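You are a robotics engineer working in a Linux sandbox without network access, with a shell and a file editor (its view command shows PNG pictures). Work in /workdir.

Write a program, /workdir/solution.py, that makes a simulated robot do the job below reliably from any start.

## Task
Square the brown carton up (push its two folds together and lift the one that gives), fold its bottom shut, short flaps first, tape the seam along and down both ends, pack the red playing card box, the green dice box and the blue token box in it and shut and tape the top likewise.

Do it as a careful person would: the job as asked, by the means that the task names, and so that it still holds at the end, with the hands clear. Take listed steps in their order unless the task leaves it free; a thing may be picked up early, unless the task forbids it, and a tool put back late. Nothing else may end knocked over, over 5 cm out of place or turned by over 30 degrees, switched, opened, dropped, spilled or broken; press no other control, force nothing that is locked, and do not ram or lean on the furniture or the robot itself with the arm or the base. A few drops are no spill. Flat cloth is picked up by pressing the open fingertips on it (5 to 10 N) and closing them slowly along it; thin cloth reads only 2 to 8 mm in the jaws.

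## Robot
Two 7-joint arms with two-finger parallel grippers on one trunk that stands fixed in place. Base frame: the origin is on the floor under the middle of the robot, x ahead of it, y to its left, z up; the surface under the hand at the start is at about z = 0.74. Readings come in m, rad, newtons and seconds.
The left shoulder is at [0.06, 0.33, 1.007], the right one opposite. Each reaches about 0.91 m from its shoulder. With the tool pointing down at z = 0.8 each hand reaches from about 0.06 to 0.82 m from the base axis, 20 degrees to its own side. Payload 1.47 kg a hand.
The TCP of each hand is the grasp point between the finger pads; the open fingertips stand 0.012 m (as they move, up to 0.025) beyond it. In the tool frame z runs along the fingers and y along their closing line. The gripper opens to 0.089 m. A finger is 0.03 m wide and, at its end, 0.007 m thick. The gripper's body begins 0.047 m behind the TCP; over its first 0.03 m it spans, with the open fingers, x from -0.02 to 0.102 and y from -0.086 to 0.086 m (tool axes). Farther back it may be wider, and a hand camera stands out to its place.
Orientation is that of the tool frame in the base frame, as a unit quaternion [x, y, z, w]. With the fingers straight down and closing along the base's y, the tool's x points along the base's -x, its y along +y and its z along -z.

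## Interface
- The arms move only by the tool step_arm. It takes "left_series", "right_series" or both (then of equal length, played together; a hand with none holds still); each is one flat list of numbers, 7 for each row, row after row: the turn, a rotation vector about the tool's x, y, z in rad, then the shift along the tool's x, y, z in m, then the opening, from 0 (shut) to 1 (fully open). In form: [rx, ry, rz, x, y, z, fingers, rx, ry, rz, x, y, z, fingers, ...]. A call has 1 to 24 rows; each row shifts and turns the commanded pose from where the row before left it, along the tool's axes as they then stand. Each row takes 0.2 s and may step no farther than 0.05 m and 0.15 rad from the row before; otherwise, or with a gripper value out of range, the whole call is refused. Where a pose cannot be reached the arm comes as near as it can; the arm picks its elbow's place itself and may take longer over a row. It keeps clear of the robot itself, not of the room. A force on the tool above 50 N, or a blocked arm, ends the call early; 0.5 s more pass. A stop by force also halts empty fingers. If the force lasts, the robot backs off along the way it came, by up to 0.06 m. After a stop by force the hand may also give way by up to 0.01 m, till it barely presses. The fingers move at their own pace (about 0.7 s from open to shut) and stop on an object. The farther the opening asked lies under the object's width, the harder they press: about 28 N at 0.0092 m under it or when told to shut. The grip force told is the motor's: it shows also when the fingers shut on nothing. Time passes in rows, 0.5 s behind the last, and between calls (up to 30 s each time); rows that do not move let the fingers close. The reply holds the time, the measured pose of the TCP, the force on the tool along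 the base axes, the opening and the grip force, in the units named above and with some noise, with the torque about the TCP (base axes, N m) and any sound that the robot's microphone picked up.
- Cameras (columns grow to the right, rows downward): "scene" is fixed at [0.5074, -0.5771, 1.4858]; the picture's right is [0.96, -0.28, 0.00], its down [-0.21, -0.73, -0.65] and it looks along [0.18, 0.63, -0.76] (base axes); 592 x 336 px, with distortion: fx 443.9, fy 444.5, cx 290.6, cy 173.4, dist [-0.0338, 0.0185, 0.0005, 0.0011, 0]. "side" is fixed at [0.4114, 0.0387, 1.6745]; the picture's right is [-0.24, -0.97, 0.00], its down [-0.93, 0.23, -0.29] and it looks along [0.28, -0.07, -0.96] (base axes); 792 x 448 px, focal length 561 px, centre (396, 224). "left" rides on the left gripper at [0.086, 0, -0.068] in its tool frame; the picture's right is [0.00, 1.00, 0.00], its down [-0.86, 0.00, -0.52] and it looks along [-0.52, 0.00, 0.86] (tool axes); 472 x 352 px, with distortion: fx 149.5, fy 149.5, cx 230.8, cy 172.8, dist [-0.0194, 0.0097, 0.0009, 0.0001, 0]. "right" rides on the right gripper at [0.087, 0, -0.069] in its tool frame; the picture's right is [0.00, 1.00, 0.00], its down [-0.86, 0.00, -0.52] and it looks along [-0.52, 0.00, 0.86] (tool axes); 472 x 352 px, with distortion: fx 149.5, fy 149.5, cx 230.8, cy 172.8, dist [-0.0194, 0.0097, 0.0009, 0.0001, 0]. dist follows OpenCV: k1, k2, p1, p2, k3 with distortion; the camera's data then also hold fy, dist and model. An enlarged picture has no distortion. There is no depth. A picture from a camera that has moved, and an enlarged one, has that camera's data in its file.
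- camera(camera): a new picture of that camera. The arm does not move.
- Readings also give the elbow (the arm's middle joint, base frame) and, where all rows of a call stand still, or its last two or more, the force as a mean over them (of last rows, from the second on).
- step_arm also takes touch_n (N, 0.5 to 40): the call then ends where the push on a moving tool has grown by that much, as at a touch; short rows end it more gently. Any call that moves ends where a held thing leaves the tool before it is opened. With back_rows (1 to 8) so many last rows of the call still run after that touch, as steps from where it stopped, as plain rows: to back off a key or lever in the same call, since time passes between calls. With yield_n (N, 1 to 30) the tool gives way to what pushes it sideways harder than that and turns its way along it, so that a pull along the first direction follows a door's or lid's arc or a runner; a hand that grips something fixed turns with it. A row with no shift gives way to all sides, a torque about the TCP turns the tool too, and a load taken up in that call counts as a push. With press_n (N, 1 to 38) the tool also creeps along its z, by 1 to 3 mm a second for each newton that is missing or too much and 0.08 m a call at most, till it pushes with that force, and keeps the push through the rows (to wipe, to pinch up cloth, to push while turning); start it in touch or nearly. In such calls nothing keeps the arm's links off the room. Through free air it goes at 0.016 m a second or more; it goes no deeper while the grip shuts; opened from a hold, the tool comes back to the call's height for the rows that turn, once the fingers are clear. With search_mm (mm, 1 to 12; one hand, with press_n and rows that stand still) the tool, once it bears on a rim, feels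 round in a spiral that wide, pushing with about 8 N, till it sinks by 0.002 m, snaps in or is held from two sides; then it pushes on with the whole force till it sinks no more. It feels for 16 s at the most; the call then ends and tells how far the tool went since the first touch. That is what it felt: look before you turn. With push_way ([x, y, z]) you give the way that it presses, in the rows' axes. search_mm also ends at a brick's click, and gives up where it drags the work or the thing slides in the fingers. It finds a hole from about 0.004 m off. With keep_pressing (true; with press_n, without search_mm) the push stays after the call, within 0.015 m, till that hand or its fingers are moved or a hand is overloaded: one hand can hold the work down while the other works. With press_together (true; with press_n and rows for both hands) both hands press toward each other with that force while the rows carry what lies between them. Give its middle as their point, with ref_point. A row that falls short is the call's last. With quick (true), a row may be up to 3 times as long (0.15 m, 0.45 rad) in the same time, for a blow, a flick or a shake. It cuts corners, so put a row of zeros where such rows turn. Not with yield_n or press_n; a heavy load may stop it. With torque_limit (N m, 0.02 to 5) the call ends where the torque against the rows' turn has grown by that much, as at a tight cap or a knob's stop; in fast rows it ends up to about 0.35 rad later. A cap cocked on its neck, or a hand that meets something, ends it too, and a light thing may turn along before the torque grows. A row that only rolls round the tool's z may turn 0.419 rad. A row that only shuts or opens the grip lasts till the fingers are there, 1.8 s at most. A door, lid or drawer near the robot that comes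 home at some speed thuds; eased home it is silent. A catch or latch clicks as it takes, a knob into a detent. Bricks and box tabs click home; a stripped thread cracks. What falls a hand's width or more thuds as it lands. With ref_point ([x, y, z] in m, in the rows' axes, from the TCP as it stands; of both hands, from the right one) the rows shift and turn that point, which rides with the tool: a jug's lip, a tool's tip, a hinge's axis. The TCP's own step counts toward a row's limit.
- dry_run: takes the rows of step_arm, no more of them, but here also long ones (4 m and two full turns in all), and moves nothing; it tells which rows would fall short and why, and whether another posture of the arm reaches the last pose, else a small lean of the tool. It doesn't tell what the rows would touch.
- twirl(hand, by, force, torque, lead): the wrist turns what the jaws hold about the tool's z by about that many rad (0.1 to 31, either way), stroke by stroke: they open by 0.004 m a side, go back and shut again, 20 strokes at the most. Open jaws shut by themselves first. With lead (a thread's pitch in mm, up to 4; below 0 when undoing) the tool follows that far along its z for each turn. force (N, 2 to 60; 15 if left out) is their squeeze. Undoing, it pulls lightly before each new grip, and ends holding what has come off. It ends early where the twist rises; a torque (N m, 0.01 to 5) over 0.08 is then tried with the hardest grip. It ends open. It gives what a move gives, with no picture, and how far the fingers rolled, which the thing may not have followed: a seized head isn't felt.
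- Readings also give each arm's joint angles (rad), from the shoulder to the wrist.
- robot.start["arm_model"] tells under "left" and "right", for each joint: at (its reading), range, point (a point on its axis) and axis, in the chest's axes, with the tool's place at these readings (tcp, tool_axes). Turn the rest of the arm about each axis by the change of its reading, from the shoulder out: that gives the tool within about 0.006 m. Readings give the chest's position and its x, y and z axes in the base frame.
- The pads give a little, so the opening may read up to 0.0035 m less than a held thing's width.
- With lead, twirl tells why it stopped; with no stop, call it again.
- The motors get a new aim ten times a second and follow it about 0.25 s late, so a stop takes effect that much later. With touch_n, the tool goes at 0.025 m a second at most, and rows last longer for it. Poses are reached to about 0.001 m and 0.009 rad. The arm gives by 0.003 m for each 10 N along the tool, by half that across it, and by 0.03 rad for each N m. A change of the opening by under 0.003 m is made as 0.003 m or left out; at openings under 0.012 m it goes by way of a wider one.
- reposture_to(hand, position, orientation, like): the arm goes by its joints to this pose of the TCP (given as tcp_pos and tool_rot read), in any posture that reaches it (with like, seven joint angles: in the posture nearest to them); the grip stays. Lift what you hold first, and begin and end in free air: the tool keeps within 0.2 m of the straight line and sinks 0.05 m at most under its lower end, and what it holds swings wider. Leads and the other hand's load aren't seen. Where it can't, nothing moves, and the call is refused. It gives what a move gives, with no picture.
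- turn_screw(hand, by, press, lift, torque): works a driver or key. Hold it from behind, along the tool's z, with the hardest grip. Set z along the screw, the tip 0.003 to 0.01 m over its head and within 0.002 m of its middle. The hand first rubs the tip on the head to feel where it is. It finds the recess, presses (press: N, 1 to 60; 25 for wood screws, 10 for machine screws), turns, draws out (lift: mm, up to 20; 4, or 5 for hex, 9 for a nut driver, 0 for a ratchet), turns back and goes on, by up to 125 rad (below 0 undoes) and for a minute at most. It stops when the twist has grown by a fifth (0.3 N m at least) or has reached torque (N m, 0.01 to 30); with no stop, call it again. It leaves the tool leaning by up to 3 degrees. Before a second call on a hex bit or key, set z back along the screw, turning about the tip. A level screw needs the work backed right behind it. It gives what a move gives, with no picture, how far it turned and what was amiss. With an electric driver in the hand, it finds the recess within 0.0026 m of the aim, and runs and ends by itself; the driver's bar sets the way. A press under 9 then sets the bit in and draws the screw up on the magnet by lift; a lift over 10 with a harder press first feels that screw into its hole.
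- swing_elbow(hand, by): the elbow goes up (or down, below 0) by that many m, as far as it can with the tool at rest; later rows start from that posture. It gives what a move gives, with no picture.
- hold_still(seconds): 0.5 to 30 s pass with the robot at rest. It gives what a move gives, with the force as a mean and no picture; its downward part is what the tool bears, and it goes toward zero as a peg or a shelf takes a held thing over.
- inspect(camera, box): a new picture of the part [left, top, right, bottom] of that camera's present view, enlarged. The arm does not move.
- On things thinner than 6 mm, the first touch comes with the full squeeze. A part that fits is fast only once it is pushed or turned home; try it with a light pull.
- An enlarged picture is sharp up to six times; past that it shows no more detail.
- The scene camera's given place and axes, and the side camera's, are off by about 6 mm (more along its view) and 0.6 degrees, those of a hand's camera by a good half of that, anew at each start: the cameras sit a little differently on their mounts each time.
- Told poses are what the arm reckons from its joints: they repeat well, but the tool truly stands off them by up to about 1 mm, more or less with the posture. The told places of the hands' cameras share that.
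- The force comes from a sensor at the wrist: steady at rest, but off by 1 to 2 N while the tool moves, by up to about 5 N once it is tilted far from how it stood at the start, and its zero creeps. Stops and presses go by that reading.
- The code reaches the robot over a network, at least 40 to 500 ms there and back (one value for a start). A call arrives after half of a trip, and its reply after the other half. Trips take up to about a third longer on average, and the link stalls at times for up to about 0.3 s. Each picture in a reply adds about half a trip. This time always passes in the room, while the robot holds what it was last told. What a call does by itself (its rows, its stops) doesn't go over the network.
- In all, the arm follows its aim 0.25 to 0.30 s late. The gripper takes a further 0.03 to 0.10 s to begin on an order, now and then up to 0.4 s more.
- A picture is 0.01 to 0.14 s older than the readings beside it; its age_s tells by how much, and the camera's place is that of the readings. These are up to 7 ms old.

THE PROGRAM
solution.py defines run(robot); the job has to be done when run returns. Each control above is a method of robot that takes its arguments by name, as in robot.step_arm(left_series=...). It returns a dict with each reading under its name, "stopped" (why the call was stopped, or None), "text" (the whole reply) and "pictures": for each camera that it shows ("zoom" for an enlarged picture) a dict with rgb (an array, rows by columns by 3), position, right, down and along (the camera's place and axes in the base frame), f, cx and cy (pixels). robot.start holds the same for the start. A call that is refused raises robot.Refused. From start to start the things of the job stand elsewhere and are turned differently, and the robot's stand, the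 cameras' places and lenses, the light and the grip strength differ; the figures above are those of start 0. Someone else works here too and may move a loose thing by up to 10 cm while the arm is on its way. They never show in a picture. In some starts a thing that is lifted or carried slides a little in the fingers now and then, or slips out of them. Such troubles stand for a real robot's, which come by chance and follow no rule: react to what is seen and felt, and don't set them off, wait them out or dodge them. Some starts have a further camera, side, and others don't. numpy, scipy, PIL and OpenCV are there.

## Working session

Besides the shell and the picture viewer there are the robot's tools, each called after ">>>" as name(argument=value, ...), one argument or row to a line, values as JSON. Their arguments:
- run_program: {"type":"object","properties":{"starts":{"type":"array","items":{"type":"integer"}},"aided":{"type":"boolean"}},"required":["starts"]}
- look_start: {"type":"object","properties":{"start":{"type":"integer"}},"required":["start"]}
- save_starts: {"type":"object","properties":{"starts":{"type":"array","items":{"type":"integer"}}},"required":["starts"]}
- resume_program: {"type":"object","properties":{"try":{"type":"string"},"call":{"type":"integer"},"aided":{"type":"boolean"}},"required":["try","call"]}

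Start 0 reads:
t: 0.0
left_tcp_pos: [0.4258, 0.1813, 1.0799]
left_tool_rot: [0.001, 1.0, 0.001, 0.0]
left_wrist_force: [0.0, 0.0, 0.0]
left_torque: [0.0, 0.0, 0.0]
left_gripper_width: 0.0888
left_grasp_force: 0.0
left_joint angles: [1.276, -0.401, -0.717, 2.002, -0.264, 1.456, -2.513]
left_elbow: [0.07, 0.4151, 1.2919]
right_tcp_pos: [0.4244, -0.1844, 1.0516]
right_tool_rot: [0.0, 1.0, -0.001, 0.0]
right_wrist_force: [0.0, 0.0, 0.0]
right_torque: [0.0, 0.0, 0.0]
right_gripper_width: 0.0888
right_grasp_force: 0.1
right_joint angles: [1.147, -0.38, -0.641, 2.093, -0.229, 1.365, -2.553]
right_elbow: [0.0601, -0.406, 1.2949]
chest position: [-0.0002, -0.0, 1.007]
chest axes: [[1.0, -0.0004, 0.0], [0.0004, 1.0, 0.0], [0.0, 0.0, 1.0]]
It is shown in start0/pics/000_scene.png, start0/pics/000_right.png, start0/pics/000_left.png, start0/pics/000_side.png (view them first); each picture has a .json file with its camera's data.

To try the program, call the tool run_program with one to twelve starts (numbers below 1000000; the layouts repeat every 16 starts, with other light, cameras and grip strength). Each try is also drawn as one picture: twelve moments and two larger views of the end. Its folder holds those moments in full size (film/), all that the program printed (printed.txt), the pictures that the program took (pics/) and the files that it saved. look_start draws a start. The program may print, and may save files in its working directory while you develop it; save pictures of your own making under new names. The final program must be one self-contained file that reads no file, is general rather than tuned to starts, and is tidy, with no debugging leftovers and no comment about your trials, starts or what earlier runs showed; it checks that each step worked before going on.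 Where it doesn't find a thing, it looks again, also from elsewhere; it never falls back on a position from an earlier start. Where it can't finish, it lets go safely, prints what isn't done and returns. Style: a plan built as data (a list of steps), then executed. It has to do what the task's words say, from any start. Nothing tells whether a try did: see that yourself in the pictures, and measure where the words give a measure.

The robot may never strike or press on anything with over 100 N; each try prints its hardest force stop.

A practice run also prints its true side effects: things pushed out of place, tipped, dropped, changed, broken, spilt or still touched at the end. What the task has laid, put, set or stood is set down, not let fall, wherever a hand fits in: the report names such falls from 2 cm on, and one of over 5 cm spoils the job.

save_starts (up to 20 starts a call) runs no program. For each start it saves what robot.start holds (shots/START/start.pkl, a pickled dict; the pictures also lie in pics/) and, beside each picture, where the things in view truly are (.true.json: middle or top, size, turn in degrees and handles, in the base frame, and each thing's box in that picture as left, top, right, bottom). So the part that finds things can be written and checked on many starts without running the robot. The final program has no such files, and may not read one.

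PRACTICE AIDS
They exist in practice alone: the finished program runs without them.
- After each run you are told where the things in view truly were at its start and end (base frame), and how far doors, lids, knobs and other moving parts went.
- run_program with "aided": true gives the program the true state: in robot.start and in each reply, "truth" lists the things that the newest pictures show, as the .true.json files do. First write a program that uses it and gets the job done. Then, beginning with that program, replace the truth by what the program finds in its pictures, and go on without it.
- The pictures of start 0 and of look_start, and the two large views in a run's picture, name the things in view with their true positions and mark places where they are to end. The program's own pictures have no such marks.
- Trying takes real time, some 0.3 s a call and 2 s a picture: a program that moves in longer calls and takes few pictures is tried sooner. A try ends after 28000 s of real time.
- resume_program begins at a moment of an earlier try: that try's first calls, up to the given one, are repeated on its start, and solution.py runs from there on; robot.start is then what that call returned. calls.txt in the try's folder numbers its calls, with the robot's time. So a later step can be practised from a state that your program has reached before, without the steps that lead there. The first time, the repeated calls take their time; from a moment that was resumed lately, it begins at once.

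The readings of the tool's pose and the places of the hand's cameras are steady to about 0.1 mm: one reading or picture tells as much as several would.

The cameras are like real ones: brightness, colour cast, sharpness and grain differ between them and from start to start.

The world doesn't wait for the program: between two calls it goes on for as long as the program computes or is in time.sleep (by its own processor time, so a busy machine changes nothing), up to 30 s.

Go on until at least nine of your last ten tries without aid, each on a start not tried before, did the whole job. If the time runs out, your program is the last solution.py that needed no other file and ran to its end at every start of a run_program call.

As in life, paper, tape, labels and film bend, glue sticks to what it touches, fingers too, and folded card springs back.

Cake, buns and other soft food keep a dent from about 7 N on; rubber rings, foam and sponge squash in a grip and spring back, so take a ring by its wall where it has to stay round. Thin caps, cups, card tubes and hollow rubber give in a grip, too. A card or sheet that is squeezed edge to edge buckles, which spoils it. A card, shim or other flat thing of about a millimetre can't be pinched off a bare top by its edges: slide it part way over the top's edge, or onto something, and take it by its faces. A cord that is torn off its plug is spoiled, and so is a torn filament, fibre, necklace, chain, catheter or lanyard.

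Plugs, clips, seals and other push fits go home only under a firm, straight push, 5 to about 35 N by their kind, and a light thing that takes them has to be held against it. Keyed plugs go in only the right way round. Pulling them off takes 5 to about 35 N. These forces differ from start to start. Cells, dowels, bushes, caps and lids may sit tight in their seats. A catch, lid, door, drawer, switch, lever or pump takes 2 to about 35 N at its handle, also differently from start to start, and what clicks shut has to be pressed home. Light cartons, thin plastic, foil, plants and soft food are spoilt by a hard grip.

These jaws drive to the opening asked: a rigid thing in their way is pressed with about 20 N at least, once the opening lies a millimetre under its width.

```bash
cd /workdir; ls -laR . | head -50; cat start0/pics/*.json | head -200; nproc; free -g; python3 -V
```

```text
.:
total 16
drwxr-xr-x  4 agent agent 4096 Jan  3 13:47 .
drwxr-xr-x 22 root  root  4096 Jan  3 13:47 ..
drwxr-xr-x  2 agent agent 4096 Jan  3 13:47 pics
drwxr-xr-x  3 agent agent 4096 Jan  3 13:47 start0

./pics:
total 8
drwxr-xr-x 2 agent agent 4096 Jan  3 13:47 .
drwxr-xr-x 4 agent agent 4096 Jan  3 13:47 ..

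./start0:
total 12
drwxr-xr-x 3 agent agent 4096 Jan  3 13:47 .
drwxr-xr-x 4 agent agent 4096 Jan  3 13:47 ..
drwxr-xr-x 2 agent agent 4096 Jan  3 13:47 pics

./start0/pics:
total 1284
drwxr-xr-x 2 agent agent   4096 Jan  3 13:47 .
drwxr-xr-x 3 agent agent   4096 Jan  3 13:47 ..
-rw-r--r-- 1 agent agent    273 Jan  1  1970 000_left.json
-rw-r--r-- 1 agent agent 231903 Jan  1  1970 000_left.png
-rw-r--r-- 1 agent agent    276 Jan  1  1970 000_right.json
-rw-r--r-- 1 agent agent 259354 Jan  1  1970 000_right.png
-rw-r--r-- 1 agent agent    276 Jan  1  1970 000_scene.json
-rw-r--r-- 1 agent agent 314593 Jan  1  1970 000_scene.png
-rw-r--r-- 1 agent agent    199 Jan  1  1970 000_side.json
-rw-r--r-- 1 agent agent 477045 Jan  1  1970 000_side.png
{"position": [0.3393, 0.1821, 1.1492], "right": [0.0014, 1.0, 0.0009], "down": [0.8551, -0.0017, 0.5184], "along": [0.5185, 0.0001, -0.8551], "f": 149.5, "cx": 230.8, "cy": 172.8, "fy": 149.5, "dist": [-0.0194, 0.0097, 0.0009, 0.0001, 0], "model": "radial", "age_s": 0.032}{"position": [0.3376, -0.1842, 1.1221], "right": [-0.0009, 1.0, -0.0018], "down": [0.8558, 0.0017, 0.5174], "along": [0.5174, -0.0011, -0.8558], "f": 149.5, "cx": 230.8, "cy": 172.8, "fy": 149.5, "dist": [-0.0194, 0.0097, 0.0009, 0.0001, 0], "model": "radial", "age_s": 0.047}{"position": [0.5074, -0.5771, 1.4858], "right": [0.9595, -0.2817, 0.0], "down": [-0.2136, -0.7275, -0.652], "along": [0.1837, 0.6256, -0.7582], "f": 443.9, "cx": 290.6, "cy": 173.4, "fy": 444.5, "dist": [-0.0338, 0.0185, 0.0005, 0.0011, 0], "model": "radial", "age_s": 0.081}{"position": [0.4114, 0.0387, 1.6745], "right": [-0.2396, -0.9709, 0.0], "down": [-0.9299, 0.2294, -0.2876], "along": [0.2792, -0.0689, -0.9578], "f": 560.7, "cx": 396.0, "cy": 224.0, "age_s": 0.061}2
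               total        used        free      shared  buff/cache   available
Mem:               3           0           3           0           0           3
Swap:              0           0           0
Python 3.13.15
```

View /workdir/start0/pics/000_scene.png

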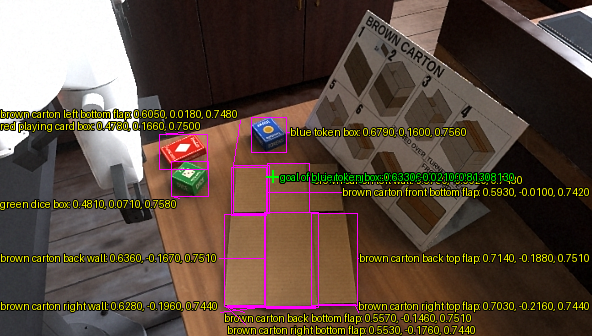

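View /workdir/start0/pics/000_side.png

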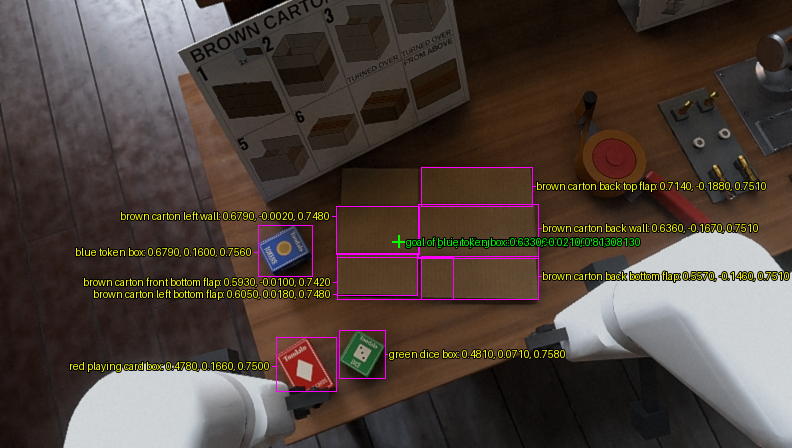

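View /workdir/start0/pics/000_left.png

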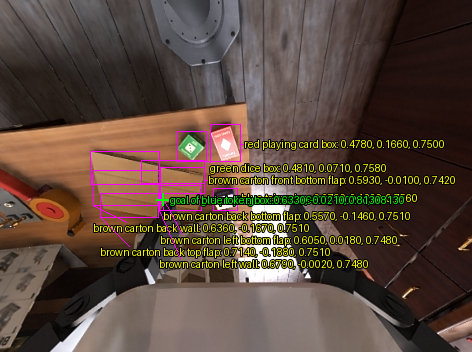

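View /workdir/start0/pics/000_right.png

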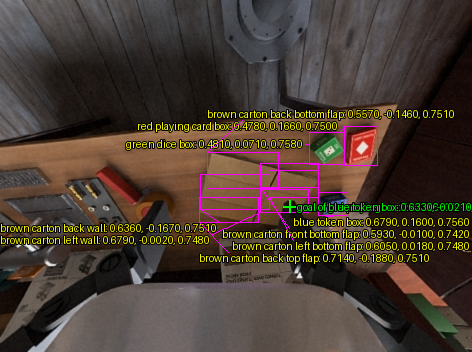

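>>> save_starts(
  starts=[0,1,2,3,4,5,6,7,8,9,10,11,12,13,14,15],
)

```text
shots/0: start.pkl, pics/000_scene.true.json, pics/000_right.true.json, pics/000_left.true.json, pics/000_side.true.json
shots/1: start.pkl, pics/000_scene.true.json, pics/000_right.true.json, pics/000_left.true.json, pics/000_side.true.json
shots/2: start.pkl, pics/000_scene.true.json, pics/000_right.true.json, pics/000_left.true.json, pics/000_side.true.json
shots/3: start.pkl, pics/000_scene.true.json, pics/000_right.true.json, pics/000_left.true.json, pics/000_side.true.json
shots/4: start.pkl, pics/000_scene.true.json, pics/000_right.true.json, pics/000_left.true.json, pics/000_side.true.json
shots/5: start.pkl, pics/000_scene.true.json, pics/000_right.true.json, pics/000_left.true.json, pics/000_side.true.json
shots/6: start.pkl, pics/000_scene.true.json, pics/000_right.true.json, pics/000_left.true.json, pics/000_side.true.json
shots/7: start.pkl, pics/000_scene.true.json, pics/000_right.true.json, pics/000_left.true.json, pics/000_side.true.json
shots/8: start.pkl, pics/000_scene.true.json, pics/000_right.true.json, pics/000_left.true.json, pics/000_side.true.json
shots/9: start.pkl, pics/000_scene.true.json, pics/000_right.true.json, pics/000_left.true.json, pics/000_side.true.json
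shots/10: start.pkl, pics/000_scene.true.json, pics/000_right.true.json, pics/000_left.true.json, pics/000_side.true.json
shots/11: start.pkl, pics/000_scene.true.json, pics/000_right.true.json, pics/000_left.true.json, pics/000_side.true.json
shots/12: start.pkl, pics/000_scene.true.json, pics/000_right.true.json, pics/000_left.true.json, pics/000_side.true.json
shots/13: start.pkl, pics/000_scene.true.json, pics/000_right.true.json, pics/000_left.true.json, pics/000_side.true.json
shots/14: start.pkl, pics/000_scene.true.json, pics/000_right.true.json, pics/000_left.true.json, pics/000_side.true.json
shots/15: start.pkl, pics/000_scene.true.json, pics/000_right.true.json, pics/000_left.true.json, pics/000_side.true.json
```

```bash
cd /workdir; ls -R shots/0; cat shots/0/pics/000_side.true.json; echo; cat shots/0/pics/000_scene.true.json; python3 -c "
import pickle
s=pickle.load(open('shots/0/start.pkl','rb'))
for k,v in s.items():
    if k!='pictures': print(k, v)
print({k:{a:(b.shape if hasattr(b,'shape') else b) for a,b in v.items()} for k,v in s['pictures'].items()})
"
```

```text
shots/0:
pics
start.pkl

shots/0/pics:
000_left.json
000_left.png
000_left.true.json
000_right.json
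000_right.png
000_right.true.json
000_scene.json
000_scene.png
000_scene.true.json
000_side.json
000_side.png
000_side.true.json
{"time_s": 0.0, "things": [{"name": "red playing card box", "centre": [0.478, 0.166, 0.75], "size": [0.058, 0.089, 0.02], "yaw": -72.0, "tilt": 0, "foot_top_z": [0.74, 0.76], "box": [276, 337, 336, 391]}, {"name": "brown carton inside", "top": [0.633, -0.021, 0.813], "size": [0.188, 0.128], "yaw": -105.0}, {"name": "green dice box", "centre": [0.481, 0.071, 0.758], "size": [0.052, 0.055, 0.036], "yaw": -134.0, "tilt": 0, "foot_top_z": [0.74, 0.776], "box": [339, 330, 385, 378]}, {"name": "blue token box", "centre": [0.679, 0.16, 0.756], "size": [0.055, 0.07, 0.032], "yaw": -164.0, "tilt": 0, "foot_top_z": [0.74, 0.772], "box": [258, 225, 312, 276]}, {"name": "brown carton back bottom flap", "centre": [0.557, -0.146, 0.751], "handles": [[0.522, -0.17, 0.751]], "moves": "turns", "axis": [-0.26, -0.97, 0.0], "pivot": [0.592, -0.155, 0.751], "now": 0.0, "shut_open": [90.0, 0.0], "box": [421, 256, 538, 299]}, {"name": "brown carton right bottom flap", "centre": [0.553, -0.176, 0.744], "handles": [[0.533, -0.147, 0.743]], "moves": "turns", "axis": [0.26, 0.97, -0.03], "pivot": [0.588, -0.185, 0.744], "now": -0.0, "shut_open": [90.0, 0.0]}, {"name": "brown carton back wall", "centre": [0.636, -0.167, 0.751], "moves": "turns", "axis": [-0.97, 0.26, 0.0], "pivot": [0.61, -0.263, 0.749], "now": 178.0, "shut_open": [90.0, 0.0], "box": [418, 204, 538, 258]}, {"name": "brown carton right wall", "centre": [0.628, -0.196, 0.744], "moves": "turns", "axis": [-0.97, 0.26, 0.0], "pivot": [0.646, -0.128, 0.743], "now": 2.0, "shut_open": [90.0, 0.0]}, {"name": "brown carton front bottom flap", "centre": [0.593, -0.01, 0.742], "handles": [[0.575, 0.028, 0.742]], "moves":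 "turns", "axis": [0.26, 0.97, 0.0], "pivot": [0.628, -0.02, 0.742], "now": 0.0, "shut_open": [90.0, 0.0], "box": [337, 257, 453, 299]}, {"name": "brown carton left bottom flap", "centre": [0.605, 0.018, 0.748], "handles": [[0.572, 0.003, 0.749]], "moves": "turns", "axis": [-0.26, -0.97, 0.03], "pivot": [0.639, 0.008, 0.748], "now": 0.0, "shut_open": [90.0, 0.0], "box": [337, 253, 417, 295]}, {"name": "brown carton right top flap", "centre": [0.703, -0.216, 0.744], "handles": [[0.729, -0.223, 0.744]], "moves": "turns", "axis": [-0.26, -0.97, 0.03], "pivot": [0.668, -0.206, 0.744], "now": -0.0, "shut_open": [90.0, 0.0]}, {"name": "brown carton back top flap", "centre": [0.714, -0.188, 0.751], "handles": [[0.741, -0.195, 0.751]], "moves": "turns", "axis": [0.26, 0.97, 0.0], "pivot": [0.68, -0.178, 0.751], "now": 0.0, "shut_open": [90.0, 0.0], "box": [421, 167, 532, 206]}, {"name": "brown carton left wall", "centre": [0.679, -0.002, 0.748], "moves": "turns", "axis": [-0.97, 0.26, 0.0], "pivot": [0.661, -0.07, 0.749], "now": 2.0, "shut_open": [90.0, 0.0], "box": [336, 206, 419, 254]}]}
{"time_s": 0.0, "things": [{"name": "red playing card box", "centre": [0.478, 0.166, 0.75], "size": [0.058, 0.089, 0.02], "yaw": -72.0, "tilt": 0, "foot_top_z": [0.74, 0.76], "box": [159, 134, 207, 169]}, {"name": "brown carton inside", "top": [0.633, -0.021, 0.813], "size": [0.188, 0.128], "yaw": -105.0}, {"name": "green dice box", "centre": [0.481, 0.071, 0.758], "size": [0.052, 0.055, 0.036], "yaw": -134.0, "tilt": 0, "foot_top_z": [0.74, 0.776], "box": [171, 161, 208, 196]}, {"name": "blue token box", "centre": [0.679, 0.16, 0.756], "size": [0.055, 0.07, 0.032], "yaw": -164.0, "tilt": 0, "foot_top_z": [0.74, 0.772], "box": [251, 117, 286, 152]}, {"name": "brown carton back bottom flap", "centre":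 [0.557, -0.146, 0.751], "handles": [[0.522, -0.17, 0.751]], "moves": "turns", "axis": [-0.26, -0.97, 0.0], "pivot": [0.592, -0.155, 0.751], "now": 0.0, "shut_open": [90.0, 0.0], "box": [224, 214, 265, 306]}, {"name": "brown carton right bottom flap", "centre": [0.553, -0.176, 0.744], "handles": [[0.533, -0.147, 0.743]], "moves": "turns", "axis": [0.26, 0.97, -0.03], "pivot": [0.588, -0.185, 0.744], "now": -0.0, "shut_open": [90.0, 0.0], "box": [227, 305, 264, 307]}, {"name": "brown carton back wall", "centre": [0.636, -0.167, 0.751], "moves": "turns", "axis": [-0.97, 0.26, 0.0], "pivot": [0.61, -0.263, 0.749], "now": 178.0, "shut_open": [90.0, 0.0], "box": [264, 212, 318, 307]}, {"name": "brown carton right wall", "centre": [0.628, -0.196, 0.744], "moves": "turns", "axis": [-0.97, 0.26, 0.0], "pivot": [0.646, -0.128, 0.743], "now": 2.0, "shut_open": [90.0, 0.0], "box": [266, 306, 315, 308]}, {"name": "brown carton front bottom flap", "centre": [0.593, -0.01, 0.742], "handles": [[0.575, 0.028, 0.742]], "moves": "turns", "axis": [0.26, 0.97, 0.0], "pivot": [0.628, -0.02, 0.742], "now": 0.0, "shut_open": [90.0, 0.0], "box": [231, 167, 266, 215]}, {"name": "brown carton left bottom flap", "centre": [0.605, 0.018, 0.748], "handles": [[0.572, 0.003, 0.749]], "moves": "turns", "axis": [-0.26, -0.97, 0.03], "pivot": [0.639, 0.008, 0.748], "now": 0.0, "shut_open": [90.0, 0.0], "box": [233, 165, 269, 213]}, {"name": "brown carton right top flap", "centre": [0.703, -0.216, 0.744], "handles": [[0.729, -0.223, 0.744]], "moves": "turns", "axis": [-0.26, -0.97, 0.03], "pivot": [0.668, -0.206, 0.744], "now": -0.0, "shut_open": [90.0, 0.0], "box": [318, 304, 355, 305]}, {"name": "brown carton back top flap", "centre": [0.714, -0.188, 0.751], "handles": [[0.741, -0.195, 0.751]], "moves":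 "turns", "axis": [0.26, 0.97, 0.0], "pivot": [0.68, -0.178, 0.751], "now": 0.0, "shut_open": [90.0, 0.0], "box": [311, 213, 357, 305]}, {"name": "brown carton left wall", "centre": [0.679, -0.002, 0.748], "moves": "turns", "axis": [-0.97, 0.26, 0.0], "pivot": [0.661, -0.07, 0.749], "now": 2.0, "shut_open": [90.0, 0.0], "box": [267, 163, 309, 212]}]}stopped None
text t: 0.0
left_tcp_pos: [0.4258, 0.1813, 1.0799]
left_tool_rot: [0.001, 1.0, 0.001, 0.0]
left_wrist_force: [0.0, 0.0, 0.0]
left_torque: [0.0, 0.0, 0.0]
left_gripper_width: 0.0888
left_grasp_force: 0.0
left_joint angles: [1.276, -0.401, -0.717, 2.002, -0.264, 1.456, -2.513]
left_elbow: [0.07, 0.4151, 1.2919]
right_tcp_pos: [0.4244, -0.1844, 1.0516]
right_tool_rot: [0.0, 1.0, -0.001, 0.0]
right_wrist_force: [0.0, 0.0, 0.0]
right_torque: [0.0, 0.0, 0.0]
right_gripper_width: 0.0888
right_grasp_force: 0.1
right_joint angles: [1.147, -0.38, -0.641, 2.093, -0.229, 1.365, -2.553]
right_elbow: [0.0601, -0.406, 1.2949]
chest position: [-0.0002, -0.0, 1.007]
chest axes: [[1.0, -0.0004, 0.0], [0.0004, 1.0, 0.0], [0.0, 0.0, 1.0]]
t 0.0
left_tcp_pos [0.4258, 0.1813, 1.0799]
left_tool_rot [0.001, 1.0, 0.001, 0.0]
left_wrist_force [0.0, 0.0, 0.0]
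left_torque [0.0, 0.0, 0.0]
left_gripper_width 0.0888
left_grasp_force 0.0
left_joint angles [1.276, -0.401, -0.717, 2.002, -0.264, 1.456, -2.513]
left_elbow [0.07, 0.4151, 1.2919]
right_tcp_pos [0.4244, -0.1844, 1.0516]
right_tool_rot [0.0, 1.0, -0.001, 0.0]
right_wrist_force [0.0, 0.0, 0.0]
right_torque [0.0, 0.0, 0.0]
right_gripper_width 0.0888
right_grasp_force 0.1
right_joint angles [1.147, -0.38, -0.641, 2.093, -0.229, 1.365, -2.553]
right_elbow [0.0601, -0.406, 1.2949]
chest position [-0.0002, -0.0, 1.007]
chest axes [[1.0, -0.0004, 0.0], [0.0004, 1.0, 0.0], [0.0, 0.0, 1.0]]
arm_model {'left': {'at': [1.27531, -0.40212, -0.7182, 2.00102, -0.26372, 1.45491, -2.5138], 'range': [[-3.05433, 3.05433], [-2.02458, 2.05949], [-3.05433, 3.05433], [-0.05236, 3.15905], [-3.05433, 3.05433], [-1.65806, 3.10669], [-3.05433, 3.05433]], 'point': [[0.06, 0.33, 0.0], [0.06, 0.33, 0.0], [0.0266, 0.4397, 0.2696], [0.0703, 0.4149, 0.2851], [0.3641, 0.2258, 0.3197], [0.3641, 0.2258, 0.3197], [0.4256, 0.1812, 0.2227]], 'axis': [[0.0, 0.0, -1.0], [0.9567, 0.2912, 0.0], [0.1139, -0.3744, -0.9203], [0.5441, 0.7985, -0.2575], [-0.803, 0.5846, 0.1161], [0.5887, 0.8083, 0.0015], [-0.0005, -0.0015, 1.0]], 'slides': [False, False, False, False, False, False, False], 'tcp': [0.4257, 0.1815, 0.0729], 'tool_axes': [[-1.0, 0.0017, -0.0005], [0.0017, 1.0, 0.0015], [0.0005, 0.0015, -1.0]]}, 'right': {'at': [1.14633, -0.37961, -0.64001, 2.0923, -0.22916, 1.36555, -2.55307], 'range': [[-3.05433, 3.05433], [-2.02458, 2.05949], [-3.05433, 3.05433], [-0.05236, 3.15905], [-3.05433, 3.05433], [-1.65806, 3.10669], [-3.05433, 3.05433]], 'point': [[0.06, -0.33, 0.0], [0.06, -0.33, 0.0], [0.0153, -0.4289, 0.2721], [0.06, -0.4062, 0.2877], [0.3613, -0.226, 0.2914], [0.3613, -0.226, 0.2914], [0.4245, -0.184, 0.1943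]], 'axis': [[0.0, 0.0, 1.0], [-0.9112, 0.4119, 0.0], [-0.1526, -0.3377, 0.9288], [-0.5024, 0.8358, 0.2213], [0.814, 0.5435, -0.205], [-0.5555, 0.8315, -0.001], [-0.0005, -0.0015, -1.0]], 'slides': [False, False, False, False, False, False, False], 'tcp': [0.4244, -0.1842, 0.0445], 'tool_axes': [[-1.0, -0.0005, 0.0005], [-0.0005, 1.0, -0.0015], [-0.0005, -0.0015, -1.0]]}}
{'scene': {'position': (3,), 'right': (3,), 'down': (3,), 'along': (3,), 'f': 443.9, 'cx': 290.6, 'cy': 173.4, 'fy': 444.5, 'dist': (5,), 'model': 'radial', 'age_s': 0.081, 'rgb': (336, 592, 3)}, 'right': {'position': (3,), 'right': (3,), 'down': (3,), 'along': (3,), 'f': 149.5, 'cx': 230.8, 'cy': 172.8, 'fy': 149.5, 'dist': (5,), 'model': 'radial', 'age_s': 0.047, 'rgb': (352, 472, 3)}, 'left': {'position': (3,), 'right': (3,), 'down': (3,), 'along': (3,), 'f': 149.5, 'cx': 230.8, 'cy': 172.8, 'fy': 149.5, 'dist': (5,), 'model': 'radial', 'age_s': 0.032, 'rgb': (352, 472, 3)}, 'side': {'position': (3,), 'right': (3,), 'down': (3,), 'along': (3,), 'f': 560.7, 'cx': 396.0, 'cy': 224.0, 'age_s': 0.061, 'rgb': (448, 792, 3)}}
```

```bash
cd /workdir; python3 -c "
from PIL import Image
import os
W=Image.new('RGB',(592*3,336*3))
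for part in (0,1):
  W=Image.new('RGB',(592*3,336*3))
  for i in range(8):
    s=i+8*part
    W.paste(Image.open(f'shots/{s}/pics/000_scene.png'),((i%3)*592,(i//3)*336))
  W.save(f'm_scene{part}.png')
for s in range(16): print(s, sorted(f for f in os.listdir(f'shots/{s}/pics') if f.endswith('png')))
"
```

```text
0 ['000_left.png', '000_right.png', '000_scene.png', '000_side.png']
1 ['000_left.png', '000_right.png', '000_scene.png', '000_side.png']
2 ['000_left.png', '000_right.png', '000_scene.png', '000_side.png']
3 ['000_left.png', '000_right.png', '000_scene.png', '000_side.png']
4 ['000_left.png', '000_right.png', '000_scene.png', '000_side.png']
5 ['000_left.png', '000_right.png', '000_scene.png', '000_side.png']
6 ['000_left.png', '000_right.png', '000_scene.png', '000_side.png']
7 ['000_left.png', '000_right.png', '000_scene.png', '000_side.png']
8 ['000_left.png', '000_right.png', '000_scene.png', '000_side.png']
9 ['000_left.png', '000_right.png', '000_scene.png', '000_side.png']
10 ['000_left.png', '000_right.png', '000_scene.png', '000_side.png']
11 ['000_left.png', '000_right.png', '000_scene.png', '000_side.png']
12 ['000_left.png', '000_right.png', '000_scene.png', '000_side.png']
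13 ['000_left.png', '000_right.png', '000_scene.png', '000_side.png']
14 ['000_left.png', '000_right.png', '000_scene.png', '000_side.png']
15 ['000_left.png', '000_right.png', '000_scene.png', '000_side.png']
```

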